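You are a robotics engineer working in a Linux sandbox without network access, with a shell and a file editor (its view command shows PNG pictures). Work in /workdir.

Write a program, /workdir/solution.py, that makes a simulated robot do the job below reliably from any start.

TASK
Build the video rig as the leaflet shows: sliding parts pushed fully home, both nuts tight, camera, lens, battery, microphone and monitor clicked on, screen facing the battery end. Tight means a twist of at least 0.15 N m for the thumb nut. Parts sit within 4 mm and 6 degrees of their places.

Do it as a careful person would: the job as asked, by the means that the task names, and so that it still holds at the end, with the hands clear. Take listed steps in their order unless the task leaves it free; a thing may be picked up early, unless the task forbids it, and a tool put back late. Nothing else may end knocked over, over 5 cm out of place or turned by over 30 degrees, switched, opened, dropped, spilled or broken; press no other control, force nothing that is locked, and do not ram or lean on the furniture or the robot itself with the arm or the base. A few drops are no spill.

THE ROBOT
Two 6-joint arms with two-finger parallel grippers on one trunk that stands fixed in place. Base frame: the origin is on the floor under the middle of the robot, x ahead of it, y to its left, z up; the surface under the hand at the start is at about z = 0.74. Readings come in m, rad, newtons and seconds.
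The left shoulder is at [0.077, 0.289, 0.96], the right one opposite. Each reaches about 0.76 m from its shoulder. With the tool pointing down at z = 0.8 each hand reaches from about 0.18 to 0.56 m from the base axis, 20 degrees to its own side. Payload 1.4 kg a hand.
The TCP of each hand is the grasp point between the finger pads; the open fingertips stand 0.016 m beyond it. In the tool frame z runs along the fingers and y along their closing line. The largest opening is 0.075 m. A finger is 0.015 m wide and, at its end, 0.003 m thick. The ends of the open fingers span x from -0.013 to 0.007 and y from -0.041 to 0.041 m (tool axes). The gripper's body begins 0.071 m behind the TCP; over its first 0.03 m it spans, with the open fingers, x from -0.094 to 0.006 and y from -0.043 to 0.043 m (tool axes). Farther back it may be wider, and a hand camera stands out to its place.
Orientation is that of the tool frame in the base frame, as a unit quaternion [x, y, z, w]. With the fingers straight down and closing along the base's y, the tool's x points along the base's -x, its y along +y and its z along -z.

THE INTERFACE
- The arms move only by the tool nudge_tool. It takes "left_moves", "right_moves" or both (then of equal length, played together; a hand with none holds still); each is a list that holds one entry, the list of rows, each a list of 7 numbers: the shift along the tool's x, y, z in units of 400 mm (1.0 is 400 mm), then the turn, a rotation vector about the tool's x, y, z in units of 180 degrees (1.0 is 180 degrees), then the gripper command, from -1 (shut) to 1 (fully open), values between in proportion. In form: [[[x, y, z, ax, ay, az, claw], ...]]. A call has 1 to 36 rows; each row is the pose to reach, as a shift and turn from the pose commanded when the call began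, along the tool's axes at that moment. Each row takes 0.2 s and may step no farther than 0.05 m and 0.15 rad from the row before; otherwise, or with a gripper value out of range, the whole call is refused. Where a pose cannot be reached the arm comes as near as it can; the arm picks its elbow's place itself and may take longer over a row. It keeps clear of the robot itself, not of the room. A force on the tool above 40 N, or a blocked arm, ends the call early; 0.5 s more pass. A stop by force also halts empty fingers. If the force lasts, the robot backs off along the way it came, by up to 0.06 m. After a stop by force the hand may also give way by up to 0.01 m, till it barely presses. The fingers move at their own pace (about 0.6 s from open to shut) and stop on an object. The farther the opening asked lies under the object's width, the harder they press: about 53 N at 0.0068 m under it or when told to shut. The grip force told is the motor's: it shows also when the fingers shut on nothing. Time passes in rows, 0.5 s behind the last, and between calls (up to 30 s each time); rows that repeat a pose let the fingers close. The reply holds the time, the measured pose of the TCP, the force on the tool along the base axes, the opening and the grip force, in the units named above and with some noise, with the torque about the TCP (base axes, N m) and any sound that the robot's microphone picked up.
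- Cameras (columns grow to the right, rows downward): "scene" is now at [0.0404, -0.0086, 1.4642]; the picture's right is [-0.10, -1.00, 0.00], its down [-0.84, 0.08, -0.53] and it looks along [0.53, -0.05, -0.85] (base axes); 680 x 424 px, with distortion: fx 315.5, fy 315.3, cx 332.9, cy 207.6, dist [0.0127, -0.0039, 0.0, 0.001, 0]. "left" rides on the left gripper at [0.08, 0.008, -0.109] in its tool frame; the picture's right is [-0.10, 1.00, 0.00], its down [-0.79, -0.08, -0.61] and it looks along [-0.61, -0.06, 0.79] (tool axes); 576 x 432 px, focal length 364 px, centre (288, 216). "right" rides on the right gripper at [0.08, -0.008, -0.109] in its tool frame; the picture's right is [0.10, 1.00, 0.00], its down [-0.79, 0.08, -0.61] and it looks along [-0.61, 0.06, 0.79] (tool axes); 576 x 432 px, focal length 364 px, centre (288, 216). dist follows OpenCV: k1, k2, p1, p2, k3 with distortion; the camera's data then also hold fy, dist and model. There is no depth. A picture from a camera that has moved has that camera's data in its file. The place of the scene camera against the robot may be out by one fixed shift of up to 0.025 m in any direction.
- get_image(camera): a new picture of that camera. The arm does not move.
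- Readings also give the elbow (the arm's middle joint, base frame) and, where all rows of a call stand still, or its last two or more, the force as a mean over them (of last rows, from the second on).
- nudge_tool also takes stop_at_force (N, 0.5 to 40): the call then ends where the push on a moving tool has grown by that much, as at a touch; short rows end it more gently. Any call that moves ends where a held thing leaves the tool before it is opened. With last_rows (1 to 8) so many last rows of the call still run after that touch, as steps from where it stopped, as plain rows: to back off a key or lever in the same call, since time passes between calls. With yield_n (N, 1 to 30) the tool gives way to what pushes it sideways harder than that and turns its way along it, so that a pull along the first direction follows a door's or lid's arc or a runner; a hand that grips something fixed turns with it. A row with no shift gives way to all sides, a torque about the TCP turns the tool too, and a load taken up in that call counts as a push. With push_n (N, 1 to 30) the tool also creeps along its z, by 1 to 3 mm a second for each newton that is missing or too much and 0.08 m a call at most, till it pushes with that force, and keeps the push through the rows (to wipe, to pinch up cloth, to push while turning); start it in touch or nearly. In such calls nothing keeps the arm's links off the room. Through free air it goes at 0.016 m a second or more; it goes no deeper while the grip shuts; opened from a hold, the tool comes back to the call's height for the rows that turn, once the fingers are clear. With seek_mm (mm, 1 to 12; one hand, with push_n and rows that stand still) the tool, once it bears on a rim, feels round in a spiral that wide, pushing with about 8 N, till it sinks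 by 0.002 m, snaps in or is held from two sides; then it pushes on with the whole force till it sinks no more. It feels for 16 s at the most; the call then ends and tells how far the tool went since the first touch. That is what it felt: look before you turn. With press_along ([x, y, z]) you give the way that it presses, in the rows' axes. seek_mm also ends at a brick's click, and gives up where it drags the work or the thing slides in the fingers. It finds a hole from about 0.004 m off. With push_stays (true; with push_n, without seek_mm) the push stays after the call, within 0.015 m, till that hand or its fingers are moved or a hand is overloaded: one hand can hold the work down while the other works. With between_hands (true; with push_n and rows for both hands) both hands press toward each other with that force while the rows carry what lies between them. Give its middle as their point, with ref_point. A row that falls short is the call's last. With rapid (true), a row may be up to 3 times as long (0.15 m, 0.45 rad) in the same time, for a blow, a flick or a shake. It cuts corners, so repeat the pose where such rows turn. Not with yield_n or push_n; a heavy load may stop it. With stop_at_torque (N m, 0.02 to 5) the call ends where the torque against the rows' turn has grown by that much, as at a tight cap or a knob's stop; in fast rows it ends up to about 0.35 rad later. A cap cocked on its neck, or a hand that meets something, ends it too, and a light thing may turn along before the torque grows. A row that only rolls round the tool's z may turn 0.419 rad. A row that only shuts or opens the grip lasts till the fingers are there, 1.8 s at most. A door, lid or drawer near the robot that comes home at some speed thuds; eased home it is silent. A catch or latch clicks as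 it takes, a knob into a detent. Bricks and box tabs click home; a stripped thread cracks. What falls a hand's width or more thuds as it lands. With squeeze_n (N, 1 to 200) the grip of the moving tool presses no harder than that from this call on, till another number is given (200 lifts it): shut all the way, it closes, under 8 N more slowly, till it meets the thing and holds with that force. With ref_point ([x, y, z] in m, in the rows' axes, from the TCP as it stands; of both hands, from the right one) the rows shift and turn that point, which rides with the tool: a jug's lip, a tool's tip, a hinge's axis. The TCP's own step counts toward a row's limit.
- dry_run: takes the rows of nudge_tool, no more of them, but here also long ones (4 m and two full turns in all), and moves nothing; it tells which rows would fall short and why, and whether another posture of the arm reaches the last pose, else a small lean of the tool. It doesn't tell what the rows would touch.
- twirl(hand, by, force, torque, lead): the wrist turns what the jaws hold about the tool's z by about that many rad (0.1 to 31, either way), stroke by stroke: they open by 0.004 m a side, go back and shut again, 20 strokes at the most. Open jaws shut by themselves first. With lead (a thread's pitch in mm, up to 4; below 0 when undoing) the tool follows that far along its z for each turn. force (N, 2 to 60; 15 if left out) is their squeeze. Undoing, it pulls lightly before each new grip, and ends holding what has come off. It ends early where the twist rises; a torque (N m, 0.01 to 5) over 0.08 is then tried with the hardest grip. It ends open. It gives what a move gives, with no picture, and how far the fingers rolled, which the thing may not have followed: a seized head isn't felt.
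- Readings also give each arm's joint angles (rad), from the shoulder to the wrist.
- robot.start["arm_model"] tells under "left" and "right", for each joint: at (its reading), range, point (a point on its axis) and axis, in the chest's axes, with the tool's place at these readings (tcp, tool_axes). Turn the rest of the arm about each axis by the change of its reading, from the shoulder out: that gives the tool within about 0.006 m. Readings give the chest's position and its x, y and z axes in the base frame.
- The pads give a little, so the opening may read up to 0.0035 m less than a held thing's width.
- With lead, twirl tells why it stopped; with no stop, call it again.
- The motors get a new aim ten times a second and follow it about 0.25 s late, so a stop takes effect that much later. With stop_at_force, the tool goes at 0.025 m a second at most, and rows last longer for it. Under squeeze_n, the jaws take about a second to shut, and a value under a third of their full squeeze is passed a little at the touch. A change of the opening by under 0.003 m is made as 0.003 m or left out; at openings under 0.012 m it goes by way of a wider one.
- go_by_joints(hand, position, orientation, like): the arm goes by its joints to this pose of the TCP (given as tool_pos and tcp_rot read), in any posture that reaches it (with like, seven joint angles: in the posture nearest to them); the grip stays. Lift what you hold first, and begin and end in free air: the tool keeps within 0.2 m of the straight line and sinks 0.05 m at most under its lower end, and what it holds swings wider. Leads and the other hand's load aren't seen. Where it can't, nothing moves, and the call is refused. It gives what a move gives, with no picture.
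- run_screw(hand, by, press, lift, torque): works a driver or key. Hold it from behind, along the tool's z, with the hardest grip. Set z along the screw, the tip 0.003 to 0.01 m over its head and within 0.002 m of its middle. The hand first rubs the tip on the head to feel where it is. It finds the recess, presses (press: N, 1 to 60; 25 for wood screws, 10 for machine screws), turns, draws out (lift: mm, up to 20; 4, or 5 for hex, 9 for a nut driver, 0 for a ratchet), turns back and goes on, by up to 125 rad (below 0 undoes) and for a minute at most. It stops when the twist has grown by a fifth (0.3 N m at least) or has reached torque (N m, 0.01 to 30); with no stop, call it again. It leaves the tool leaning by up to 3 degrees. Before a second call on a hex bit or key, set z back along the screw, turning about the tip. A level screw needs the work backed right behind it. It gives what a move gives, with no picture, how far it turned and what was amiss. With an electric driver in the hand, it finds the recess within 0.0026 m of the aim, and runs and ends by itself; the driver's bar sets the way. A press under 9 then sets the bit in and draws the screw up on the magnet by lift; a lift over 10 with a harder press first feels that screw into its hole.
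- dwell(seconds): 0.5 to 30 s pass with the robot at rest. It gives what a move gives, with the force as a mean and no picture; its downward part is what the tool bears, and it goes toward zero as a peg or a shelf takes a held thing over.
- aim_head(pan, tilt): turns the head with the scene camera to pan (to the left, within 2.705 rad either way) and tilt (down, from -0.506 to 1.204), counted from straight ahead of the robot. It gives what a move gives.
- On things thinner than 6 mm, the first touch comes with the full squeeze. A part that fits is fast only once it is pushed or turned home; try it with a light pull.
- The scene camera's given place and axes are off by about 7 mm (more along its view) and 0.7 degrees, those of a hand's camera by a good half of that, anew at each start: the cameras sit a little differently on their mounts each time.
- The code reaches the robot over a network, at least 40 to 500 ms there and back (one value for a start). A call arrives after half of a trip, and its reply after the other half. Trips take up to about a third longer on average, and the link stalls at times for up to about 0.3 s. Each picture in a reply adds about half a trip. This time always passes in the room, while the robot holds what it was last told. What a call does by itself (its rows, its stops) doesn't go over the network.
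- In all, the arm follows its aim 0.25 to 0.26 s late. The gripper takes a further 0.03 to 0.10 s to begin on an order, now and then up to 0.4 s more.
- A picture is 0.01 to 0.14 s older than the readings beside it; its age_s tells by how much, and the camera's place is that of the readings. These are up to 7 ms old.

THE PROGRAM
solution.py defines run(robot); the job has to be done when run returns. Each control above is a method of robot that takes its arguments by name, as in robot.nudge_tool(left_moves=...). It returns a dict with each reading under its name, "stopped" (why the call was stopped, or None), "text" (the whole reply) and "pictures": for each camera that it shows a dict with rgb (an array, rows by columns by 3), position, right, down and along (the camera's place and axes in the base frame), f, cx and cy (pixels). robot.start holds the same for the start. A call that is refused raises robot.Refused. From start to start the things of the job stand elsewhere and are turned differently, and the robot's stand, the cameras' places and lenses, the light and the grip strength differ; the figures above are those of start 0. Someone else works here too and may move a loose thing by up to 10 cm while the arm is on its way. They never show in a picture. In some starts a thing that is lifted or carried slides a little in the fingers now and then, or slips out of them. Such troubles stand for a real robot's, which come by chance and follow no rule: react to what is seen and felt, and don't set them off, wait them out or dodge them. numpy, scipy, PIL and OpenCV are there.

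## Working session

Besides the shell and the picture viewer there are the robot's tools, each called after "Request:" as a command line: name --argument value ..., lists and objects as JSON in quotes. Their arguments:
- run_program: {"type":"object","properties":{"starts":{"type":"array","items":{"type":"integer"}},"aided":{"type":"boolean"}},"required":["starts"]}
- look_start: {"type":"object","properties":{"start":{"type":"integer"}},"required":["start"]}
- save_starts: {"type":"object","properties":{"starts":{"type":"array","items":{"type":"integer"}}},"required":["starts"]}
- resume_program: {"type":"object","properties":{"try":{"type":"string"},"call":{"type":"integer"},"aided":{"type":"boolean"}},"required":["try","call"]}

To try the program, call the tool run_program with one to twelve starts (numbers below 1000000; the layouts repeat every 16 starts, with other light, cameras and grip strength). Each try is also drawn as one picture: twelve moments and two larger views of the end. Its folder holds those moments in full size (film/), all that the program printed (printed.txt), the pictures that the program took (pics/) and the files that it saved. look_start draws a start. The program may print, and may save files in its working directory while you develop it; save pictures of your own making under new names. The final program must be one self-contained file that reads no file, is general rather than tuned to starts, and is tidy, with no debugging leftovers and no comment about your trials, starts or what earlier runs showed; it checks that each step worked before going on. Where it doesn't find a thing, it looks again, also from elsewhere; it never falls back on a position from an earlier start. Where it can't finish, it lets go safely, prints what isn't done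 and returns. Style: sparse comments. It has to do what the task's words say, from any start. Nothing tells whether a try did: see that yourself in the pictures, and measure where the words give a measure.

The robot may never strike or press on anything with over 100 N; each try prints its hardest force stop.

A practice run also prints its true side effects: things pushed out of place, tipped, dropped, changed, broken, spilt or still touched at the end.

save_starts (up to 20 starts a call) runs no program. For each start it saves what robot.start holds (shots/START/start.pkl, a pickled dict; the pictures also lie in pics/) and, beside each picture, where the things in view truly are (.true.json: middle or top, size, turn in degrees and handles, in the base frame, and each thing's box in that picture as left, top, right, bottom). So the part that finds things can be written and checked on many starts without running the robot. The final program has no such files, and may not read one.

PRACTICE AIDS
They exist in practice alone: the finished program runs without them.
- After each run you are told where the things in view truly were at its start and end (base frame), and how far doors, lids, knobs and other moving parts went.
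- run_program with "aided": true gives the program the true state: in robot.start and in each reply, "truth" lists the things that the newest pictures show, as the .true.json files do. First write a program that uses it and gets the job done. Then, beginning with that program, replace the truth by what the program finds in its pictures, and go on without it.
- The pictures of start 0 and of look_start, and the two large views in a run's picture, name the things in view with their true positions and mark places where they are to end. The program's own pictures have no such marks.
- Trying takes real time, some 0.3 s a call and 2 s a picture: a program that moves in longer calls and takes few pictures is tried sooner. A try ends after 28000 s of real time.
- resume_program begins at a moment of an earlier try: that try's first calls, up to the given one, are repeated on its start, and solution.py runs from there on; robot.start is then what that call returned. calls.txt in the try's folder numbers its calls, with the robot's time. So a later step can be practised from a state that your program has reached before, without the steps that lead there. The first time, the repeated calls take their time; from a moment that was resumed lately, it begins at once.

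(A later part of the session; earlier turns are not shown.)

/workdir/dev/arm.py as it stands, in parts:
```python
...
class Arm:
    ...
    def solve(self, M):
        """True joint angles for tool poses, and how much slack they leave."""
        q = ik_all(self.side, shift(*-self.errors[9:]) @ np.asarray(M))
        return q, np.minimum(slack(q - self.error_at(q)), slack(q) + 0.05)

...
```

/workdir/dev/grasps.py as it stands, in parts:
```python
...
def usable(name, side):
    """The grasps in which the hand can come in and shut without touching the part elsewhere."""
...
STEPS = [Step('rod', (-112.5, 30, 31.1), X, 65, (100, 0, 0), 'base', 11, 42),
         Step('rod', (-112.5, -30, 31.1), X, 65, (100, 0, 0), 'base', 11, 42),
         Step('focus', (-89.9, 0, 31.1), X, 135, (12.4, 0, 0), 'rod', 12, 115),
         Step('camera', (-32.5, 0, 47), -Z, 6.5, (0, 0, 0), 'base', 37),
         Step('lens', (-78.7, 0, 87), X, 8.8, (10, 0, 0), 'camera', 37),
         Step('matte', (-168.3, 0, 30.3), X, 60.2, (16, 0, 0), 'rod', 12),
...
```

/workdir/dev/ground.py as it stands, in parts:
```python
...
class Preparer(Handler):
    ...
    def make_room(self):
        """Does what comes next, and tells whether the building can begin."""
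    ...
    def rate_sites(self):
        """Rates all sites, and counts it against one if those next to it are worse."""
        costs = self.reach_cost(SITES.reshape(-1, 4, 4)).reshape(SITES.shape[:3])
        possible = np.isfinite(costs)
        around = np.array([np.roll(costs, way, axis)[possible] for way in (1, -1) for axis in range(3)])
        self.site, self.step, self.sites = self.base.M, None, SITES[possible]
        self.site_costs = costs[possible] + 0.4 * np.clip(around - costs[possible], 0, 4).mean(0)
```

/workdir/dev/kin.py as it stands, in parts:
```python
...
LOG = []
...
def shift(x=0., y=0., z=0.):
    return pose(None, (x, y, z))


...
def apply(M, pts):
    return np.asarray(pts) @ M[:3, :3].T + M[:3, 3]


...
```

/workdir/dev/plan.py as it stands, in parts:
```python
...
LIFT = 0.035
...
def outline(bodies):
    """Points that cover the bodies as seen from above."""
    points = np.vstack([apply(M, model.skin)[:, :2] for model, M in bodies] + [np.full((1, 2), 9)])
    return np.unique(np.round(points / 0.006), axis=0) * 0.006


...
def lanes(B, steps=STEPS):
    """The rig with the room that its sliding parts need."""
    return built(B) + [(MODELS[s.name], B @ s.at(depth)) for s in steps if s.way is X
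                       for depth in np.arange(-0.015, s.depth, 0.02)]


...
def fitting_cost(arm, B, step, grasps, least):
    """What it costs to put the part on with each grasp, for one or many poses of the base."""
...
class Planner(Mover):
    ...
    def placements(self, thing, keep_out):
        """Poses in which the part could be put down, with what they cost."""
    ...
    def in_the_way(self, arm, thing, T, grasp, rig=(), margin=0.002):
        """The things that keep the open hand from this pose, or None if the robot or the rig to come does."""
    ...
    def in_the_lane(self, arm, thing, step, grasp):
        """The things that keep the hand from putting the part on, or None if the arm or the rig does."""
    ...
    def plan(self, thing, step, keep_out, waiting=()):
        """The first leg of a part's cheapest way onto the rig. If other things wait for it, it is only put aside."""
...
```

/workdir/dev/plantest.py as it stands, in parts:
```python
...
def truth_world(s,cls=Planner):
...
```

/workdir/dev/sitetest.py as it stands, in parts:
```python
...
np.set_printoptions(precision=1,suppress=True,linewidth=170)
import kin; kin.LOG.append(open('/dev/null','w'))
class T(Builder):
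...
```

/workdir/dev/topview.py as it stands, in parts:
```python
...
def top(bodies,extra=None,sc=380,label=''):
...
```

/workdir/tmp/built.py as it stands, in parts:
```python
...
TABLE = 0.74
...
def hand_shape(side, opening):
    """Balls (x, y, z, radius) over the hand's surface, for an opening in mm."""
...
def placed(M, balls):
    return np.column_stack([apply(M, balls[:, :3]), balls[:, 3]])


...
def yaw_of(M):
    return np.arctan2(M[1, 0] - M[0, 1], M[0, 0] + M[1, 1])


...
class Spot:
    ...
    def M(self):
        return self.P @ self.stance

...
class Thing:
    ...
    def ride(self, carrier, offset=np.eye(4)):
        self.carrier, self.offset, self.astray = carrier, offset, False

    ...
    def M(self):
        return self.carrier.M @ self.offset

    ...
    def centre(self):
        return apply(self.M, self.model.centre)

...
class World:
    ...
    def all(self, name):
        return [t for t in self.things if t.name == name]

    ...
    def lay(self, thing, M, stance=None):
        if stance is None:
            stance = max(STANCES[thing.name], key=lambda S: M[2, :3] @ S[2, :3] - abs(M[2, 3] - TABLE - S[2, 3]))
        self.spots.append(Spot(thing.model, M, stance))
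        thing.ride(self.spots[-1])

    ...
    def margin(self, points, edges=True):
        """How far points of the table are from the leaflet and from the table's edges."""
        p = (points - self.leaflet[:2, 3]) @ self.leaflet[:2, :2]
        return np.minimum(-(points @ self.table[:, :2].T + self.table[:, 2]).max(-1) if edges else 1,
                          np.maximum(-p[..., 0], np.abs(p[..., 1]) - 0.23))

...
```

```bash
cd /workdir/dev; cat ground.py job.py
```

```text
from skills import *

SITES = np.array([[[on_table(x, y, yaw) for yaw in np.arange(36) * PI / 18] for y in np.arange(-0.24, 0.25, 0.02)]
                  for x in np.arange(0.24, 0.53, 0.02)])
LANE, FOOT = (cKDTree(outline(bodies)[:-1]) for bodies in (lanes(np.eye(4)), built(np.eye(4), [])))


def strokes(A, B):
    turn = np.arccos(np.clip(np.sum(A[..., :2, 0] * B[..., :2, 0], -1), -1, 1))
    return np.hypot(np.linalg.norm((A - B)[..., :2, 3], axis=-1) / 0.055, turn / 0.55)


def nearness(shape, sites, thing):
    """How near a thing comes to a shape of the rig at each of these sites, as seen from above."""
    points = thin(outline([(thing.model, thing.M)])[:-1], 70)
    return shape.query((points - sites[:, None, :2, 3]) @ sites[:, :2, :2], distance_upper_bound=0.1)[0].min(1)


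class Preparer(Handler):
    """Gets the base to where the arms can build on it, with room around it."""

    def fetching_cost(self, arm, name, grasps):
        """What it roughly costs to get a part into these grasps. The filter can't be put down to be gripped anew."""
        things = self.all(name)
        if name == 'filter' and things:
            T = np.array([[things[0].M @ pose(R) @ g.G for g in grasps] for R in BOTH])
            return np.maximum(strain(arm, T), strain(arm, shift(z=LIFT) @ T)).min(0, initial=30)
        above = [pose(R @ DOWN, t.centre + 0.02 * Z) for R in TWELVE for t in things]
        return 0 if not above or np.isfinite(strain(arm, above)).any() else 8 if name == 'rod' else 1.5

    def reach_cost(self, sites):
        """What the arms' reach makes the steps cost at each of these sites."""
        total = np.zeros(len(sites))
        for step in STEPS:
            i, costs = np.flatnonzero(np.isfinite(total)), []
            grasps = [g for g in GRASPS[step.name] if g.turn is not None and g.turn[0, 0] > 0.99]
            for arm in self.arms:
                cost = fitting_cost(arm, sites[i], step, grasps, 0.04) + [g.cost for g in grasps]
                cost = (cost + self.fetching_cost(arm, step.name, grasps)).min(1)
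                if step.name == 'lens':
                    cost += strain(self.other(arm), sites[i, None] @ np.array([g.G for g in BRACES[:24]])).min(1)
                    outward = sites[i, :2, 3] - 0.12 * sites[i, :2, 0] - (0.06, 0.3 * SIDE[arm.side])
                    cost += np.where(np.sum(outward * sites[i, :2, 0], 1) < -0.08, np.inf, 0)
                costs.append(cost)
            total[i] += np.min(costs, 0)
            if step.name == 'nut':
                poses = sites[i, None] @ np.array([step.at(-0.01) @ g.turn @ g.G for g in grasps])
                rolls = np.max([np.sum(arm.solve(poses)[1] > 0.14, 1) for arm in self.arms], 0)
                total[i] += np.where(rolls > 2, 0.4 * np.maximum(6 - rolls, 0), np.inf)
        points = thin(LANE.data, 150) @ sites[:, :2, :2].transpose(0, 2, 1) + sites[:, None, :2, 3]
        foot = thin(FOOT.data, 60) @ sites[:, :2, :2].transpose(0, 2, 1) + sites[:, None, :2, 3]
        room = np.minimum(self.margin(foot).min(1), self.margin(points, False).min(1))
        room = np.minimum(room, points[..., 0].min(1) - 0.15)
        return total + np.where(room > 0.02, 30 * np.maximum(0.07 - room, 0), np.inf)

    def choose_site(self):
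        """The best site, the base's way there, and the things that are in the way."""
        here, things = self.base.M, [t for t in self.things if t.loose]
        sites, costs = np.vstack([[here], self.sites]), np.r_[self.reach_cost(here[None]), self.site_costs]
        costs[1:] += 0.8 + 0.7 * strokes(here, self.sites)
        spare, blocks = np.r_[0, np.full(len(self.sites), 0.01)], {}
        for thing in things:
            towers = thing.centre[2] > TABLE + 0.04 and not thing.portable
            room = nearness(LANE, sites, thing) - spare - 0.045 * towers
            blocks[thing] = (room < 0.02) & thing.portable
            if thing.portable:
                costs += 1.2 * blocks[thing]
            elif thing.name == 'lens rest':
                costs += 1.5 * (room < 0.005) + 20 * (nearness(FOOT, sites, thing) < spare)
            else:
                costs += 20 * (room < 0.008) + 40 * np.maximum(0.03 - room, 0)
        best = np.inf, None
        for k in np.argsort(costs):
            if costs[k] >= best[0]:
                break
            way = np.array(line(here, sites[k], 0.015, 0.12))
            met = [t for t in things if k and nearness(FOOT, way, t).min() < (0.016 if t.portable else 0.007)]
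            cost = costs[k] + sum(1.2 if t.portable else 20 for t in met if not blocks[t][k])
            if cost < best[0]:
                hindering = [t for t in things if t.portable and (blocks[t][k] or t in met)]
                best = cost, sites[k], way[:len(way) * bool(k)], hindering
        if best[1] is None:
            raise Trouble('there is no place to build the rig')
        dbg('site', round(best[0], 1), round(costs[0], 1), *(np.r_[M[:2, 3] * 1000, np.degrees(yaw_of(M))].round() for M in (here, best[1])), [t.name for t in best[3]])
        return best[1:]

    def drag(self, goal):
        """Grips the base by its tongue, takes some of its weight and draws it to the goal."""
        base = self.base

        def cost(arm, g):
            poses = np.array([shift(z=LIFT) @ base.M, base.M, goal, shift(z=LIFT) @ goal]) @ g.G
            blocked = any(self.in_the_way(arm, base, T, g) != [] for T in poses[1:3])
            return g.cost + 2 * strain(arm, poses).max() + 9 * blocked + base.failed.count((arm, g))

        arm, grasp = min(itertools.product(self.arms, TONGUE), key=lambda option: cost(*option))
        base.failed.append((arm, grasp))
        B, tips = self.take_hold(arm, base, grasp), 0.01 * Z
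        motion = unit(np.r_[(goal - B)[:2, 3], 0, 0, 0, 0.1 * yaw_of(goal @ inv(B))])
        wrench, limits = motion * [11, 11, 0, 0, 0, 0.8] + [0, 0, 15, 0, 0, 0], np.array([24, 24, 15, 0, 0, 1.4])
        try:
            arm.lean(B @ inv(arm.seat), 15 * Z, tips)
            for M in line(B, goal, 0.007, 0.08) + [goal] * 8:
                T = M @ inv(arm.seat)
                arm.lean(T, wrench, tips)
                lag = np.r_[apply(T, tips) - apply(arm.tool, tips), rlog(T[:3, :3] @ arm.tool[:3, :3].T)]
                lag[:2] += FLEX * wrench[:2]
                dbg('  drag', wrench[[0, 1, 5]], lag * 1000, round(arm.width * 1000, 1))
                wrench = np.clip(wrench + lag * [150, 150, 0, 0, 0, 3], -limits, limits)
                there = M is goal and np.hypot(*lag[:2]) < 0.004 and abs(lag[5]) < 0.03
                if there or lag[2] < -0.009 or abs(arm.width - grasp.width) > 0.004:
                    break
        finally:
            self.let_go(arm, grasp.opening)
            self.lay(base, arm.tool @ arm.seat)
        arm.slide(self.away(arm, arm.tool, Z), 0.01)
        base.failed.pop()
        self.inspect(arm, base)

    def make_room(self):
        """Does what comes next, and tells whether the building can begin."""
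        self.site, way, things = self.choose_site()
        keep_out = outline(lanes(self.site) + [(self.base.model, M) for M in way])
        keep_out = np.vstack([keep_out + 0.015 * R[0, :2] for R in TWELVE[::2]])
        legs = [self.put_aside(thing, keep_out, [self.base]) for thing in things or self.cut_off()]
        if any(leg.arm for leg in legs):
            self.carry_out(min(legs, key=lambda leg: leg.cost))
        elif things:
            for thing in things:
                thing.stuck = True
        elif len(way):
            count = int(strokes(self.base.M, self.site)) + 1
            self.drag(between(self.base.M, self.site, 1 / count))
            self.site_costs += (count == 1) * np.maximum(1.5 - strokes(self.sites, self.site), 0.3)
        else:
            return True

    def cut_off(self):
        """The parts that the hands could hardly fetch once the rig stands."""
        keep_out = outline(lanes(self.site))
        legs = [self.plan(t, self.step_for(t), keep_out) for t in self.things if t.portable and not t.visited]
        return [leg.thing for leg in legs if not leg.arm or 3 <= leg.grasp.cost < 5 and not leg.grasp.skewed]

    def rate_sites(self):
        """Rates all sites, and counts it against one if those next to it are worse."""
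        costs = self.reach_cost(SITES.reshape(-1, 4, 4)).reshape(SITES.shape[:3])
        possible = np.isfinite(costs)
        around = np.array([np.roll(costs, way, axis)[possible] for way in (1, -1) for axis in range(3)])
        self.site, self.step, self.sites = self.base.M, None, SITES[possible]
        self.site_costs = costs[possible] + 0.4 * np.clip(around - costs[possible], 0, 4).mean(0)
from build import *

PITCH, ROLL = 0.001, 0.14


def longest_stroke(arm, M, G):
    """The longest run of tool poses, a row apart, that turn a nut at M clockwise."""
    poses = np.array([M @ pose(rz(-ROLL * k)) @ G for k in range(65)])
    room = np.minimum(arm.solve(poses)[1], 0.3)
    for count in range(19, 5, -1):
        runs = np.lib.stride_tricks.sliding_window_view(room, count).min(1)
        if runs.max() > max(0.006 * count, 0.05):
            return poses[runs.argmax():][:count]
    return poses[:0]


class Builder(Fitter):
    """Takes the leaflet's steps."""

    def __init__(self, robot):
        super().__init__(robot)
        self.caught, self.unsure = False, set()

    def release(self, arm, thing, step, B, opening):
        depth = min(self.depth(thing, step, B), step.depth)
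        with contextlib.suppress(Trouble):
            self.push(arm, thing, step, B, depth - 0.008 * (not opening), 0)
        thing.ride(self.base, step.at(depth))
        self.let_go(arm, opening)
        arm.slide(self.away(arm, arm.tool, -arm.tool[:3, 2]), 0.01)

    @contextlib.contextmanager
    def braced(self, arm):
        """Holds the base down with the other hand's fingertips."""
        other, brace = self.other(arm), self.brace_for(arm, arm.q, self.base.M)
        if not brace:
            yield
            return
        arm.busy, other.opening = True, 0
        try:
            self.travel(other, self.base.M @ brace.G @ shift(z=-0.05), True)
            rig = self.see_rig(other.view(), self.rig())
            B = rig.place if rig else self.base.M
            other.slide(B @ brace.G @ shift(z=-0.045))
            other.settle(shift(z=0.005) @ B @ brace.G, 0.002)
            other.lean(B @ brace.G, -4 * Z, 0.016 * Z)
            other.lean(other.tool, -23 * Z, 0.016 * Z, 6)
            dbg('  brace', twist_between(B @ brace.G, other.tool) * 1000, other.force @ B[:3, :3])
            yield
        finally:
            with contextlib.suppress(Trouble):
                arm.lean(arm.goal, 0 * Z, 0 * Z)
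                if not other.parked:
                    other.lean(other.goal, 0 * Z, 0 * Z)
                    other.slide(self.away(other, other.tool, -other.tool[:3, 2]), 0.01)
                    self.park(other)
            arm.busy = False

    def click(self, arm, thing, step, B):
        """Pushes ever harder until the part clicks, and a little more."""
        with self.braced(arm) if step.way is X and not arm.clicked else contextlib.nullcontext():
            for force in range(7, step.force + 1, 3):
                self.push(arm, thing, step, B, step.depth, force, rows=2, wiggle=0.3)
                if arm.clicked:
                    break
            if arm.clicked and step.way is not X:
                self.push(arm, thing, step, B, step.depth, max(force + 4, 16), rows=2, wiggle=0.3)
        if arm.held and not arm.clicked:
            raise Trouble(f'the {step.name} does not click')
        thing.fast = True

    def press_home(self, arm, thing, step, B):
        for force in np.linspace(3, step.force, 4):
            if self.push(arm, thing, step, B, step.depth, force, rows=2) > step.depth + 0.009:
                raise Trouble(f'the hand slides off the {step.name}')

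    def screw(self, arm, thing, step, B, grasp):
        """Runs the nut down in strokes with a light grip, until it withstands a firm twist twice."""
        depth = self.depth(thing, step, self.base.M)
        stroke = longest_stroke(arm, B @ thing.offset, grasp.G)
        if not len(stroke):
            raise Trouble('the nut is out of reach')

        def stops(poses, squeeze, torque):
            here = np.argmin([gap(T, arm.goal)[1] for T in stroke])
            arm.grip(grasp.opening)
            arm.follow(stroke[here::-1], True)
            arm.correct(0.002)
            arm.grip(0, squeeze_n=squeeze)
            if abs(arm.width - grasp.width) > 0.005:
                raise Trouble('the grip on the nut failed')
            try:
                arm.follow([*poses, poses[-1]], squeeze_n=squeeze, stop_at_torque=torque)
            except Trouble as trouble:
                dbg('  stroke', squeeze, round(depth * 1000, 1), round(arm.width * 1000, 1), arm.reply[arm.side + '_moment'], str(trouble)[15:150])
                return 'torque' in str(trouble) or squeeze < 50
            dbg('  stroke', squeeze, round(depth * 1000, 1), round(arm.width * 1000, 1), arm.reply[arm.side + '_moment'], round(arm.twist, 2), len(poses))
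            return False

        def firm():
            return stops([M for pair in zip(stroke, stroke[1:9]) for M in line(*pair, 0.01, 0.05)], 200, 0.3)

        arm.settle(min(stroke, key=lambda T: gap(T, arm.goal)[1]))
        try:
            for _ in range(int(80 / ROLL / len(stroke))):
                if (stops(stroke[1:], 25, 0.18) or depth > step.depth + 0.0012) and firm() and firm():
                    thing.fast = True
                    break
                sink = PITCH * (len(stroke) - 2.5) * ROLL / (2 * PI)
                stroke, depth = shift(z=-sink * (depth < step.depth)) @ stroke, depth + sink
        finally:
            thing.ride(self.base, step.at(min(depth, step.depth)))
            self.let_go(arm, grasp.opening)
        arm.slide(self.away(arm, arm.tool, Z), 0.01)

    def onward(self, thing, step):
        """The arm, grasp and tool pose with which to get at a part that is on the rig."""
        options = []
        for arm, g in itertools.product(self.arms, ONWARD.get(step.name) or GRASPS[step.name]):
            if g.turn is None:
                continue
            G = g.turn @ g.G
            cost = g.cost + sum(1 + (g is h) for a, h in thing.failed if a is arm and gap(g.G, h.G)[1] < 0.8)
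            if step.name == 'nut':
                stroke = longest_stroke(arm, thing.M, G)
                G, cost = (inv(thing.M) @ stroke[0], cost + 40 / len(stroke)) if len(stroke) else (G, np.inf)
            first = shift(*-0.008 * step.way * (not g.width)) @ G
            T = np.array([arm.eased(thing.M @ first @ shift(z=-0.035)), thing.M @ first, self.base.M @ step.place @ G])
            qs, room = arm.solve(T)
            if room.min() > 0:
                free = min(self.clearance(arm, q, self.bodies(thing), g.width + 0.006) for q in qs)
                cost += strain(arm, T[1:]).max() + 0.1 * np.abs(qs[0] - arm.q).sum() + 100 * max(0.005 - free, 0)
                options += [(cost, arm, g, first)] * bool(free > 0.0005 and np.isfinite(cost))
        if not options:
            raise Trouble(f'the {step.name} is out of reach')
        return min(options, key=lambda option: option[0])[1:]

    def push_on(self, thing, step):
        """Brings a part that is on the rig the rest of its way."""
        arm, g, G = self.onward(thing, step)
        dbg('push on', step.name, arm.side, g.width, G[:3, 2], G[:3, 0])
        thing.failed.append((arm, g))
        arm.opening = g.opening
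        self.travel(arm, self.away(arm, thing.M @ G, -(thing.M @ G)[:3, 2]), True)
        B = self.see_fitted(arm, thing, step)
        if B is None:
            self.shortfall(thing, step)
            raise Trouble(f'the {step.name} does not show')
        if step.name == 'nut':
            self.screw(arm, thing, step, B, g)
            return arm
        arm.settle(B @ thing.offset @ G)
        arm.grip(0)
        arm.sound = None
        thing.ride(arm, inv(arm.tool) @ B @ thing.offset if g.width else inv(g.G))
        try:
            self.drive(arm, thing, step, B, step.depth)
            (self.click if step.clicks else self.press_home)(arm, thing, step, B)
        finally:
            self.release(arm, thing, step, B, g.opening)
        return arm

    def fit(self, arm):
        """Puts the held part on the rig, as far as this grasp allows."""
        thing, step, arm.sound = arm.held, self.step, None
        B, safe = self.bring(arm, step), -0.006 if step.name == 'nut' else min(0.5 * step.held, 0.03) - 0.002
        try:
            B = self.enter(arm, step, B)
            if step.name != 'nut' and self.drive(arm, thing, step, B, step.held) < safe:
                raise Trouble(f'the {step.name} jams')
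            if step.clicks:
                self.click(arm, thing, step, B)
            elif step.held == step.depth:
                self.push(arm, thing, step, B, step.depth, step.force)
        except Trouble:
            depth = max(self.depth(thing, step, B), 0)
            if not arm.clicked and self.push(arm, thing, step, B, -0.012, -2, rows=int(depth / 0.003) + 6) < safe:
                raise
            # What withstands that pull in its place is fast, though no click was heard.
            thing.fast = arm.clicked or step.clicks and depth > step.depth - 0.002
        self.release(arm, thing, step, B, arm.grasp.opening)

    def shortfall(self, thing, step, arm=None):
        """How far a part on the rig is from home, seen by this hand or else from a better place."""
        for attempt in range(3):
            if self.see_fitted(arm if arm and not attempt else self.overlook(thing, step), thing, step) is not None:
                return step.depth - self.depth(thing, step, self.base.M)
        if not self.see_rig(self.overlook(thing, step).view(), self.rig(step)):
            raise Missing(self.base)
        self.done.pop(step, None)
        self.lay(thing, thing.M)
        thing.fast = False
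        raise Missing(thing)

    def advance(self):
        """Does what comes next for the present step, and tells whether the step is done then."""
        step, things = self.step, self.all(self.step.name)
        thing = next((t for t in things if t.carrier is self.base and t not in self.done.values()), None)
        if thing:
            arm = self.push_on(thing, step)
        else:
            keep_out = outline(lanes(self.site, STEPS[STEPS.index(step):]))
            leg = min((self.plan(t, step, keep_out) for t in things if t.lying), key=lambda leg: leg.cost)
            arm, thing = leg.arm, leg.thing
            if not arm:
                thing.astray = True
                raise Trouble(f'there is no way to take the {thing.name}')
            self.carry_out(leg, self.fit)
            if leg.place is not None or step.held < step.depth:
                return False
        thing.fast, arm.sound = thing.fast and arm.sound != 'pop', None
        if self.shortfall(thing, step, arm) > 0.0025 and self.shortfall(thing, step) > 0.003:
            raise Trouble(f'the {step.name} is not home')
        if (step.clicks or step.name == 'nut') and not thing.fast:
            raise Trouble(f'the {step.name} is not fast')
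        thing.ride(self.base, step.place)
        self.done[step] = thing
        return True

    def review(self, **allowed):
        """Pushes the named sliding parts home again unless they are seen to be nearer to it than allowed."""
        for step, thing in [(s, self.done[s]) for s in STEPS if s.name in allowed]:
            def check():
                return allowed[step.name] and self.shortfall(thing, step) < allowed[step.name] or self.advance()

            self.step = step
            del self.done[step]
            self.unsure.add(step)
            with contextlib.suppress(Trouble, self.robot.Refused):
                self.persist(check, 2)
                self.unsure.remove(step)
            thing.ride(self.base, step.place)
            self.done[step] = thing

    def refasten(self):
        """After a pop: presses on the parts that had clicked, until one clicks again."""
        steps = [step for step in STEPS[::-1] if step.clicks and step in self.done]
        for arm in self.arms:
            arm.popped, arm.sound = False, None
        for step in steps:
            self.step = step
            with contextlib.suppress(Trouble, self.robot.Refused):
                self.persist(lambda: self.push_on(self.done[step], step), 0)
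            if any(arm.clicked for arm in self.arms):
                return
        self.unsure.update(steps)

    def persist(self, action, patience=12):
        """Repeats an action until it tells that it is done, and gets out of so many troubles on the way."""
        for thing in self.things:
            thing.trusted = False
        for _ in range(50):
            try:
                for arm in self.arms:
                    if self.caught and not arm.parked:
                        self.set_free(arm)
                self.caught = False
                for thing in self.things:
                    if thing.astray:
                        self.search(thing)
                if action():
                    return
            except (Trouble, self.robot.Refused) as trouble:
                dbg('TROUBLE', trouble)
                patience, self.caught = patience - 1, True
                if patience < 0 or isinstance(trouble, Hopeless):
                    raise
        raise Trouble('it takes too many tries')

    def withdraw(self):
        """Lets go of whatever is held, low over the table, and takes the hands clear."""
        for arm in self.arms:
            for action in (self.set_free, self.lower, self.park):
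                with contextlib.suppress(Trouble, self.robot.Refused):
                    if not arm.parked:
                        action(arm)

    def lower(self, arm):
        if arm.held:
            low = np.vstack([skin_balls(arm.held.model, arm.held.M), arm.balls(arm.q)])
            with contextlib.suppress(Trouble):
                arm.slide(shift(z=-min(table_distance(low), body_distance(low, self.bodies(arm.held), 0.3))) @ arm.tool)
            self.lay(arm.held, arm.held.M)
            self.let_go(arm, arm.grasp.opening)
            arm.slide(self.away(arm, arm.tool, Z))

    def build(self):
        self.survey()
        dbg(self.mark('survey'))
        self.rate_sites()
        self.persist(self.make_room)
        dbg(self.mark('room'))
        for step in STEPS:
            self.step = step
            self.persist(self.advance)
            dbg(self.mark(step.name))
            if any(arm.popped for arm in self.arms):
                self.refasten()
            if step.name == 'focus':
                self.review(rod=0.0015, focus=0.0015)
            elif step.name == 'filter':
                self.review(rod=0.0015, matte=0.0015)
        self.review(rod=0, focus=0.0025, matte=0)
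        dbg(self.mark('end'))


def run(robot):
    builder = Builder(robot)
    try:
        builder.build()
    except Exception as trouble:
        print(f'Stopped: {trouble}.')
    builder.withdraw()
    undone = [step.name for step in STEPS if step not in builder.done or step in builder.unsure]
    print('Not done: ' + ', '.join(undone) if undone else 'The rig is built.')
```

```bash
cd /workdir/dev; cat plantest.py topv.py why.py; cat world.py | sed -n 1,110p
```

```text
import sys; sys.path.insert(0,'/workdir/dev')
from plan import *
from data import NAMES,true_pose,truths
import pickle,time
class Fake:
    def __init__(s,start): s.start=start
def truth_world(s,cls=Planner):
    if s>=100:
        w=cls(Fake(pickle.load(open(f'/workdir/shots/0/start.pkl','rb')))); things,w.table,w.leaflet=pickle.load(open('/workdir/tmp/synth.pkl','rb'))[s]
        for n,M in things: th=Thing(n); w.things.append(th); w.lay(th,M)
        return w
    w=cls(Fake(pickle.load(open(f'/workdir/shots/{s}/start.pkl','rb'))))
    for n,M in pickle.load(open('/workdir/dev/truths16.pkl','rb'))[s]:
        th=Thing(n); w.things.append(th); w.lay(th,M)
    w.table,w.leaflet,_=pickle.load(open(f'/workdir/tmp/map{s}.pkl','rb'))
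    return w
if __name__=='__main__':
  print({n:len(usable(n,'left')) for n in GRASPS})
  for s in map(int,sys.argv[1:]):
    w=truth_world(s); B=on_table(0.36,-0.03,-PI/2); out=[]; t0=time.time()
    w.things=[t for t in w.things if t.name!='base']; keep=outline(lanes(B)); w.site=B
    for step in STEPS:
        c=w.all(step.name)
        if not c: continue
        c.sort(key=lambda t:w.plan(t,step,keep)[0]); r=w.plan(c[0],step,keep)
        out.append(step.name[:3]+':'+('FAIL' if r.arm is None else ''.join(a.side[0] for p,a,g,M in w.path[::2])+('*' if r.grasp.skewed else '')+('' if r.thing is c[0] else '['+r.thing.name+']')+f'/{r[0]:.1f}'))
        w.things.remove(c[0])
    print(s,round(time.time()-t0),' '.join(out),flush=True)
from plantest import *
from topview import top
import cv2
ims=[]
for s in map(int,sys.argv[1:]):
    w=truth_world(s); sc=600
    im=top([(t.name,t.M) for t in w.things],sc=sc,label=str(s))
    px=lambda p:np.rint(np.c_[(0.68-p[:,1])*sc,(0.80-p[:,0])*sc]).astype(np.int32)
    cv2.polylines(im,[px(np.array([[0,.44],[.15,.44],[.15,-.44],[0,-.44]]))],False,(0,0,0))
    cv2.polylines(im,[px(apply(w.leaflet,[(0,-.23,0),(0,.23,0)]))],False,(0,0,255))
    g=np.stack(np.meshgrid(np.arange(0,.8,.005),np.arange(-.62,.68,.005)),-1).reshape(-1,2); m=w.margin(g)
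    for p in px(g[np.abs(m)<0.003]): cv2.circle(im,tuple(map(int,p)),1,(0,160,0))
    ims.append(im)
while len(ims)%2: ims.append(0*ims[0])
cv2.imwrite('/workdir/tmp/m.png',np.vstack([np.hstack(ims[i:i+2]) for i in range(0,len(ims),2)]))
from sitetest import *
import collections
def why(w,t):
    out=collections.Counter(); best=[]
    for arm in w.arms:
        for g in usable(t.name,arm.side):
            T_=t.M@g.entry; b=placed(T_,hand_shape(arm.side,round(1000*g.opening)))
            if (b[:,2]-1.4*b[:,3]).min()<TABLE+.0012 or T_[2,2]>-0.2: continue
            r=min(arm.solve(T_)[1],arm.solve(shift(z=LIFT)@T_)[1])
            if r<=0.03: out[arm.side[0]+' reach']+=1; best.append(round(float(r),2)); continue
            f=w.in_the_way(arm,t,T_,g.opening); out[arm.side[0]+' '+str(f and [x.name for x in f])]+=1
    print(t.name,t.centre*1000,round(np.degrees(yaw_of(t.M))),t.M[2,:3],dict(out),sorted(best)[-2:])
from arm import *
from detect import *

PLAIN = ('base', 'full rod rest', 'full filter rest', 'plate', 'focus', 'battery', 'mic')
KINDS = PLAIN + ('camera', 'full lens rest', 'matte', 'monitor', 'nut', 'nut')
# Turns about a part's middle that leave it looking much the same.
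TWINS = {'camera': [rz(PI)], 'battery': [rx(PI), rx(QUARTER), rx(-QUARTER)], 'matte': [rz(PI)], 'lens': [rz(PI)]}


def yaw_of(M):
    return np.arctan2(M[1, 0] - M[0, 1], M[0, 0] + M[1, 1])


def turned(model, M, R):
    return M @ pose(R, model.centre - R @ model.centre)


def doubt(view, model, M, slide, spin, shift=0.0025, turn=0.012):
    """Covariance of a pose in a view: the camera's own, and the thing's sliding and spinning on the table."""
    A, up = adjoint(inv(M)), M[:3, :3].T @ view.up
    spinning = np.r_[np.cross(model.centre, up), up]
    cov = A @ spread(shift, turn) @ A.T + spin ** 2 * np.outer(spinning, spinning)
    cov[:3, :3] += slide ** 2 * (np.eye(3) - np.outer(up, up))
    return cov


class Match(Fit):
    """A fit, with how much of the thing shows and how well edges and colours agree."""

    def __init__(self, view, model, M, cov, others=(), wide=True):
        super().__init__(view, model, M, cov, others, wide)
        self.view = view
        self.shown, self.colours, surroundings = agreement(view, model, self.M, others)
        self.quality = self.score * self.colours * (0.5 + 0.5 * surroundings)

    @property
    def place(self):
        return self.view.pose @ self.M


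class Spot:
    """Where a thing lies on the table, with its sightings there."""

    def __init__(self, model, M, stance):
        self.P = self.first = on_table(*apply(M, model.centre)[:2], yaw_of(M @ inv(stance)))
        self.stance, self.sightings = stance, []

    @property
    def M(self):
        return self.P @ self.stance

    def add(self, match):
        view, A = match.view, adjoint(inv(match.M))
        K = np.linalg.inv(np.eye(6) + match.info @ A @ spread(0.0015, 0.008) @ A.T)
        self.sightings.append((view.arm, view.read, view.arm.mount @ match.M, K @ match.info, K @ match.pull))


def adjust(arms, spots, rounds=2, tolerance=3.0):
    """Fits the arms' joint errors and the spots to all sightings."""
    spots = [s for s in spots if s.sightings]
    firmness = np.r_[np.tile(1 / ERROR_SPREAD ** 2, 2), np.tile([400, 400, 50], len(spots))]
    for _ in range(rounds):
        H, g = np.diag(firmness), np.zeros(len(firmness))
        for arm, k in zip(arms, (slice(0, 12), slice(12, 24))):
            g[k] = H[k, k] @ (USUAL_ERRORS - arm.errors) - arm.tip_firmness @ arm.errors
            H[k, k] += arm.tip_firmness
        for i, spot in enumerate(spots):
            B = adjoint(inv(spot.stance))[:, [0, 1, 5]]
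            g[26 + 3 * i] = firmness[26] * yaw_of(inv(spot.P) @ spot.first)
            for arm, read, seen, W, pull in spot.sightings:
                M = arm.at(read + arm.error_at(read)) @ seen
                J = arm.sensitivity(read, M[:3, 3])
                A, off = np.hstack([-(M[:3, :3].T @ J.reshape(2, 3, 12)).reshape(6, 12), B]), twist_between(M, spot.M)
                k = np.r_[12 * arms.index(arm) + np.arange(12), 24 + 3 * i + np.arange(3)]
                weight = 1 / (1 + off @ W @ off / tolerance ** 2)
                H[np.ix_(k, k)] += weight * A.T @ W @ A
                g[k] += weight * A.T @ (pull - W @ off)
        step = np.linalg.solve(H, g)
        for arm, change in zip(arms, step[:24].reshape(2, 12)):
            arm.errors = arm.errors + change
        for spot, (x, y, yaw) in zip(spots, step[24:].reshape(-1, 3)):
            spot.P = spot.P @ pose(rz(yaw), (x, y, 0))


class Thing:
    """A part or a rest. It rides on a carrier: a spot, a hand or the base."""

    def __init__(self, name):
        self.name, self.model, self.carrier, self.offset = name, MODELS[name], None, np.eye(4)
        self.failed, self.visited = [], []
        self.astray = self.elusive = self.trusted = self.stuck = self.fast = False

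    def ride(self, carrier, offset=np.eye(4)):
        self.carrier, self.offset, self.astray = carrier, offset, False

    @property
    def known(self):
        return self.carrier.known if isinstance(self.carrier, Thing) else self.carrier is not None

    @property
    def M(self):
        return self.carrier.M @ self.offset

    @property
    def centre(self):
        return apply(self.M, self.model.centre)

    @property
    def lying(self):
        return isinstance(self.carrier, Spot)
```

```bash
cd /workdir/dev; pkill -f sitetest.py; cat ../tmp/s1.txt ../tmp/s2.txt > ../tmp/syn0.txt; grep -B1 FAIL ../tmp/syn0.txt | grep -oE "^1[0-9][0-9]|[a-z]+:FAIL" | tr '\n' ' '; grep -c "^1" ../tmp/syn0.txt; cat topview.py
cat > why2.py <<'EOF'
# why a step fails on a layout: python why2.py N..
from plantest import *
from job import *
from topview import top
import cv2,collections
np.set_printoptions(precision=1,suppress=True,linewidth=170)
import kin; kin.LOG.append(open('/dev/null','w'))
class T(Builder):
    def carry_out(s,leg,finish=None): s.lay(leg.thing,leg.place); leg.thing.visited.append(leg.place)
    def drag(s,goal): s.lay(s.base,goal)
def why(w,t,step):
    out=collections.Counter(); best=[]
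    for arm in w.arms:
        G=usable(t.name,arm.side)
        for g in G:
            T_=t.M@g.entry; b=placed(T_,hand_shape(arm.side,round(1000*g.opening)))
            if (b[:,2]-1.4*b[:,3]).min()<TABLE+.0012 or T_[2,2]>-0.2: continue
            r=min(arm.solve(T_)[1],arm.solve(shift(z=LIFT)@T_)[1])
            if r<=0.03: out[arm.side[0]+' reach']+=1; best.append(round(float(r),2)); continue
            f=w.in_the_way(arm,t,T_,g); out[arm.side[0]+' '+str(f and [x.name for x in f])]+=1
        c=fitting_cost(arm,w.site,step,G,0)
        for g,x in zip(G,c):
            if np.isfinite(x): f=w.in_the_lane(arm,t,step,g); out[arm.side[0]+' fit '+str(f and [x.name for x in f])]+=1
    P=w.placements(t,outline(lanes(w.site,STEPS[STEPS.index(step):])))
    print(' ',t.name,t.centre*1000,round(np.degrees(yaw_of(t.M))),t.M[2,:3],len(t.visited),dict(out),sorted(best)[-2:],'places',len(P),sorted({tuple((apply(M,t.model.centre)[:2]*100).round().astype(int).tolist()) for M,_ in P}))
def draw(w,label):
    sc=600; im=top([(t.name,t.M) for t in w.things],sc=sc,label=label)
    px=lambda p:np.rint(np.c_[(0.68-p[:,1])*sc,(0.80-p[:,0])*sc]).astype(np.int32)
    cv2.polylines(im,[px(np.array([[0,.44],[.15,.44],[.15,-.44],[0,-.44]]))],False,(0,0,0))
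    cv2.polylines(im,[px(apply(w.leaflet,[(0,-.23,0),(0,.23,0)]))],False,(0,0,255))
    g=np.stack(np.meshgrid(np.arange(0,.8,.005),np.arange(-.62,.68,.005)),-1).reshape(-1,2); m=w.margin(g)
    for p in px(g[np.abs(m)<0.003]): cv2.circle(im,tuple(map(int,p)),1,(0,160,0))
    return im
if __name__=='__main__':
  ims=[]
  for s in map(int,sys.argv[2:]):
    w=truth_world(s,T); w.rate_sites(); print(s)
    for _ in range(30):
        if w.make_room(): break
    drawn=False
    for step in STEPS:
        w.step=step; keep=outline(lanes(w.site,STEPS[STEPS.index(step):]))
        for _ in range(8):
            c=[t for t in w.all(step.name) if t.lying]
            r=min((w.plan(t,step,keep) for t in c),key=lambda l:l.cost)
            if not r.arm:
                why(w,r.thing,step)
                if not drawn: ims.append(draw(w,f'{s} {step.name}')); drawn=True
                break
            if r.place is None: break
            w.lay(r.thing,r.place); r.thing.visited.append(r.place)
        r.thing.ride(w.base,step.place); w.done[step]=r.thing
  if ims:
    while len(ims)%2: ims.append(0*ims[0])
    cv2.imwrite(sys.argv[1],np.vstack([np.hstack(ims[i:i+2]) for i in range(0,len(ims),2)]))
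EOF
export OMP_NUM_THREADS=1 OPENBLAS_NUM_THREADS=1
(python why2.py ../tmp/m1.png 100 108 117 106 > ../tmp/w1.txt 2>&1 &  python why2.py ../tmp/m2.png 107 112 121 113 > ../tmp/w2.txt 2>&1; wait); cat ../tmp/w1.txt ../tmp/w2.txt
```

```text
100 mat:FAIL 106 nut:FAIL nut:FAIL 108 mat:FAIL 112 bat:FAIL mic:FAIL 114 rod:FAIL rod:FAIL 107 len:FAIL nut:FAIL 113 rod:FAIL 117 mat:FAIL 121 bat:FAIL 123 len:FAIL bat:FAIL mon:FAIL 23
import sys; sys.path.insert(0,'/workdir/dev')
from data import *
def top(bodies,extra=None,sc=380,label=''):
    W,H=int(1.3*sc),int(0.78*sc); im=np.full((H,W,3),235,np.uint8)
    px=lambda p:np.rint(np.c_[(0.68-p[:,1])*sc,(0.80-p[:,0])*sc]).astype(np.int32)
    for s in (1,-1):
        c=px(np.array([[0.06,0.3*s]]))[0]; cv2.circle(im,tuple(map(int,c)),int(0.5*sc),(200,200,200)); cv2.circle(im,tuple(map(int,c)),3,(0,0,0),-1)
    for n,M in sorted(bodies,key=lambda b:'rest' not in b[0]):
        m=MODELS[n]
        for lo,hi,p in zip(m.lo,m.hi,m.paint):
            P=apply(M,corners(*zip(lo,hi))); cv2.fillConvexPoly(im,cv2.convexHull(px(P)),tuple(RGB[p][::-1]))
        if n=='base':
            for y in(-0.045,0.045): cv2.polylines(im,[px(apply(M,[(-0.0775,y,0),(-0.21,y,0)]))],False,(255,0,255))
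    cv2.putText(im,label,(3,14),0,0.5,(0,0,255),1); return im
if __name__=='__main__':
    ims=[]
    for s in range(16):
        th=[true_pose(t) for t in truths(s) if t['name'] in NAMES]
        b=[t for t in truths(s) if t['name']=='rig base'][0]
        ims.append(top(th,label=f"{s} {b['centre'][:2]} {b['yaw']} n={len(th)}"))
    cv2.imwrite('tmp/m.png',np.vstack([np.hstack(ims[i:i+4]) for i in range(0,16,4)]))
100
  matte [698.9 617.5 794.5] 146 [0. 0. 1.] 0 {'l reach': 144, 'l fit []': 3, 'r reach': 144} [-0.67, -0.56] places 158 [(28, -27), (28, -21), (28, 0), (28, 9), (32, -32), (34, 30), (37, 60), (41, -32), (43, 58), (49, -32), (53, -27), (55, -33)]
108
  matte [612.3 645.2 794.5] 33 [0. 0. 1.] 0 {'l reach': 144, 'l fit []': 4, 'r reach': 144} [-1.0, -1.0] places 160 [(22, -12), (37, 52), (38, -12), (40, -18), (43, -35), (43, 37), (43, 54), (46, -26), (46, 60), (49, -32), (50, 12), (55, -30)]
117
  matte [787.  449.7 794.5] 10 [0. 0. 1.] 0 {'l reach': 144, 'l fit []': 10, 'r reach': 144, 'r fit []': 3} [-1.0, -1.0] places 174 [(38, -23), (38, 54), (40, 43), (43, 16), (43, 49), (44, 55), (47, 43), (49, 15), (50, 49), (52, -23), (52, 21), (55, -32)]
106
  nut [ 171.9 -159.4  748. ] 159 [0. 0. 1.] 0 {'l None': 134, 'l reach': 82, 'l fit []': 72, 'r None': 139, 'r reach': 77} [0.01, 0.03] places 448 [(22, 0), (22, 15), (24, -6), (25, -12), (28, -47), (28, -2), (31, -9), (35, -47), (37, -6), (40, -42), (40, -30), (41, -36), (44, -48), (46, -41)]
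  nut [ 134.1 -358.3  748. ] 74 [0. 0. 1.] 0 {'l reach': 214, 'l None': 2, 'l fit []': 72, 'r None': 97, 'r reach': 119} [0.01, 0.02] places 448 [(22, 0), (22, 15), (24, -6), (25, -12), (28, -47), (28, -2), (31, -9), (35, -47), (37, -6), (40, -42), (40, -30), (41, -36), (44, -48), (46, -41)]
107
  lens [178.1 147.4 770. ] -77 [0. 0. 1.] 0 {'l None': 24, 'l reach': 13, "l ['base', 'rod', 'camera', 'focus']": 1, "l ['camera', 'focus']": 1, 'l fit None': 6, 'r reach': 32, 'r None': 7, 'r fit []': 5} [-0.13, -0.12] places 197 [(22, 4), (23, 58), (24, 58), (26, 13), (28, 21), (28, 27), (37, -38), (37, -17), (41, 25), (41, 49), (43, -35), (44, -11), (47, 27), (49, 33), (50, 21)]
  nut [167.7 300.9 748. ] 61 [0. 0. 1.] 0 {'l reach': 107, 'l None': 109, 'l fit []': 72, 'r reach': 210, 'r None': 6} [0.01, 0.02] places 448 [(22, 4), (25, -14), (26, 13), (29, -18), (31, 25), (37, -18), (40, -38), (40, 27), (41, -9), (43, -24), (43, -15), (44, -30), (46, 24), (47, -20)]
112
  battery [666.4 -88.7 756. ] 150 [-1.  0.  0.] 0 {'l reach': 36, 'r reach': 36, 'r fit None': 6, 'r fit []': 14} [-0.31, -0.03] places 1120 [(37, 30), (38, -23), (38, 51), (40, -41), (40, 10), (40, 57), (43, 27), (44, -26), (46, 12), (46, 58), (47, 21), (52, 10), (52, 16), (53, 22)]
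  mic [ 714.6 -257.2  754.7] -90 [ 0.  1. -0.] 0 {'l reach': 41, 'l fit []': 3, 'r reach': 41, 'r fit []': 10} [-1.0, -1.0] places 669 [(40, -26), (41, -38), (41, 58), (43, -32), (43, 27), (44, 12), (46, -42), (47, -36), (49, -30), (49, 16), (49, 22), (50, 10), (53, -38), (55, 24)]
121
  battery [ 195.9 -247.1  756. ] -134 [-1.  0.  0.] 0 {'l None': 10, 'l reach': 26, 'l fit None': 6, 'l fit []': 14, 'r reach': 19, 'r None': 17, 'r fit None': 6, 'r fit []': 10} [-0.09, 0.02] places 1006 [(23, -53), (24, -53), (26, 6), (29, 48), (31, 10), (35, 49), (37, -24), (41, -29), (43, -35), (46, -41), (46, 48), (47, 19), (49, -30), (50, -36), (50, 43)]
113
  rod [172.5 422.7 759.1] 82 [0. 0. 1.] 0 {'l None': 18, 'l reach': 25, "l ['matte']": 3, 'l fit []': 2, 'r reach': 46, 'r fit []': 2} [0.02, 0.02] places 46 [(17, 42), (22, 42), (31, 39), (31, 51), (32, 45), (34, 60), (37, 40), (47, 40), (50, 34), (52, -32), (53, -38)]
```

```bash
cd /workdir/dev; export OMP_NUM_THREADS=1 OPENBLAS_NUM_THREADS=1; cat > ../tmp/pos.py <<'EOF'
import sys; sys.path.insert(0,'/workdir/dev')
from plantest import *
import cv2
D={}
for s in range(16):
    w=truth_world(s)
    for t in w.things: D.setdefault(t.name,[]).append(t.centre[:2])
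sc=800; im=np.full((int(.8*sc),int(1.3*sc),3),255,np.uint8)
px=lambda p:(int((0.68-p[1])*sc),int((0.8-p[0])*sc))
for s in (1,-1):
    for r in (.2,.3,.4,.5): cv2.circle(im,px((.06,.3*s)),int(r*sc),(220,220,220))
for k,(n,v) in enumerate(D.items()):
    v=np.array(v); r=np.hypot(v[:,0]-.06,np.abs(v[:,1])-.3)
    print(f'{n:12s} x {v[:,0].min():.3f} {v[:,0].max():.3f} y {v[:,1].min():.3f} {v[:,1].max():.3f} r {r.min():.3f} {r.max():.3f}', np.sort(r)[[1,-2]].round(3))
    if 'rest' in n and n!='rod rest' or n=='rod': continue
    col=tuple(int(c) for c in np.random.default_rng(k).integers(0,200,3))
    for p in v: cv2.putText(im,n[:2],px(p),0,.4,col)
cv2.imwrite('/workdir/tmp/m.png',im)
EOF
python ../tmp/pos.py
```

```text
base         x 0.300 0.541 y -0.113 0.140 r 0.305 0.524 [0.352 0.477]
rod          x 0.189 0.459 y 0.216 0.465 r 0.134 0.399 [0.153 0.352]
focus        x 0.394 0.662 y -0.070 0.343 r 0.356 0.612 [0.379 0.602]
matte        x 0.241 0.699 y 0.092 0.656 r 0.324 0.643 [0.399 0.586]
filter       x 0.399 0.669 y 0.334 0.586 r 0.344 0.633 [0.359 0.531]
plate        x 0.311 0.676 y -0.464 -0.036 r 0.252 0.622 [0.29  0.597]
camera       x 0.217 0.567 y -0.418 -0.018 r 0.157 0.510 [0.192 0.444]
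lens         x 0.194 0.409 y -0.031 0.195 r 0.191 0.379 [0.23  0.378]
battery      x 0.255 0.577 y -0.477 -0.024 r 0.213 0.524 [0.217 0.471]
nut          x 0.188 0.660 y -0.448 0.273 r 0.144 0.652 [0.145 0.607]
mic          x 0.284 0.658 y -0.534 0.027 r 0.231 0.626 [0.293 0.622]
monitor      x 0.233 0.644 y -0.490 -0.096 r 0.174 0.609 [0.218 0.587]
lens rest    x 0.196 0.410 y -0.028 0.199 r 0.191 0.378 [0.231 0.378]
rod rest     x 0.214 0.435 y 0.218 0.461 r 0.159 0.375 [0.178 0.327]
filter rest  x 0.399 0.669 y 0.334 0.586 r 0.344 0.633 [0.359 0.531]
```

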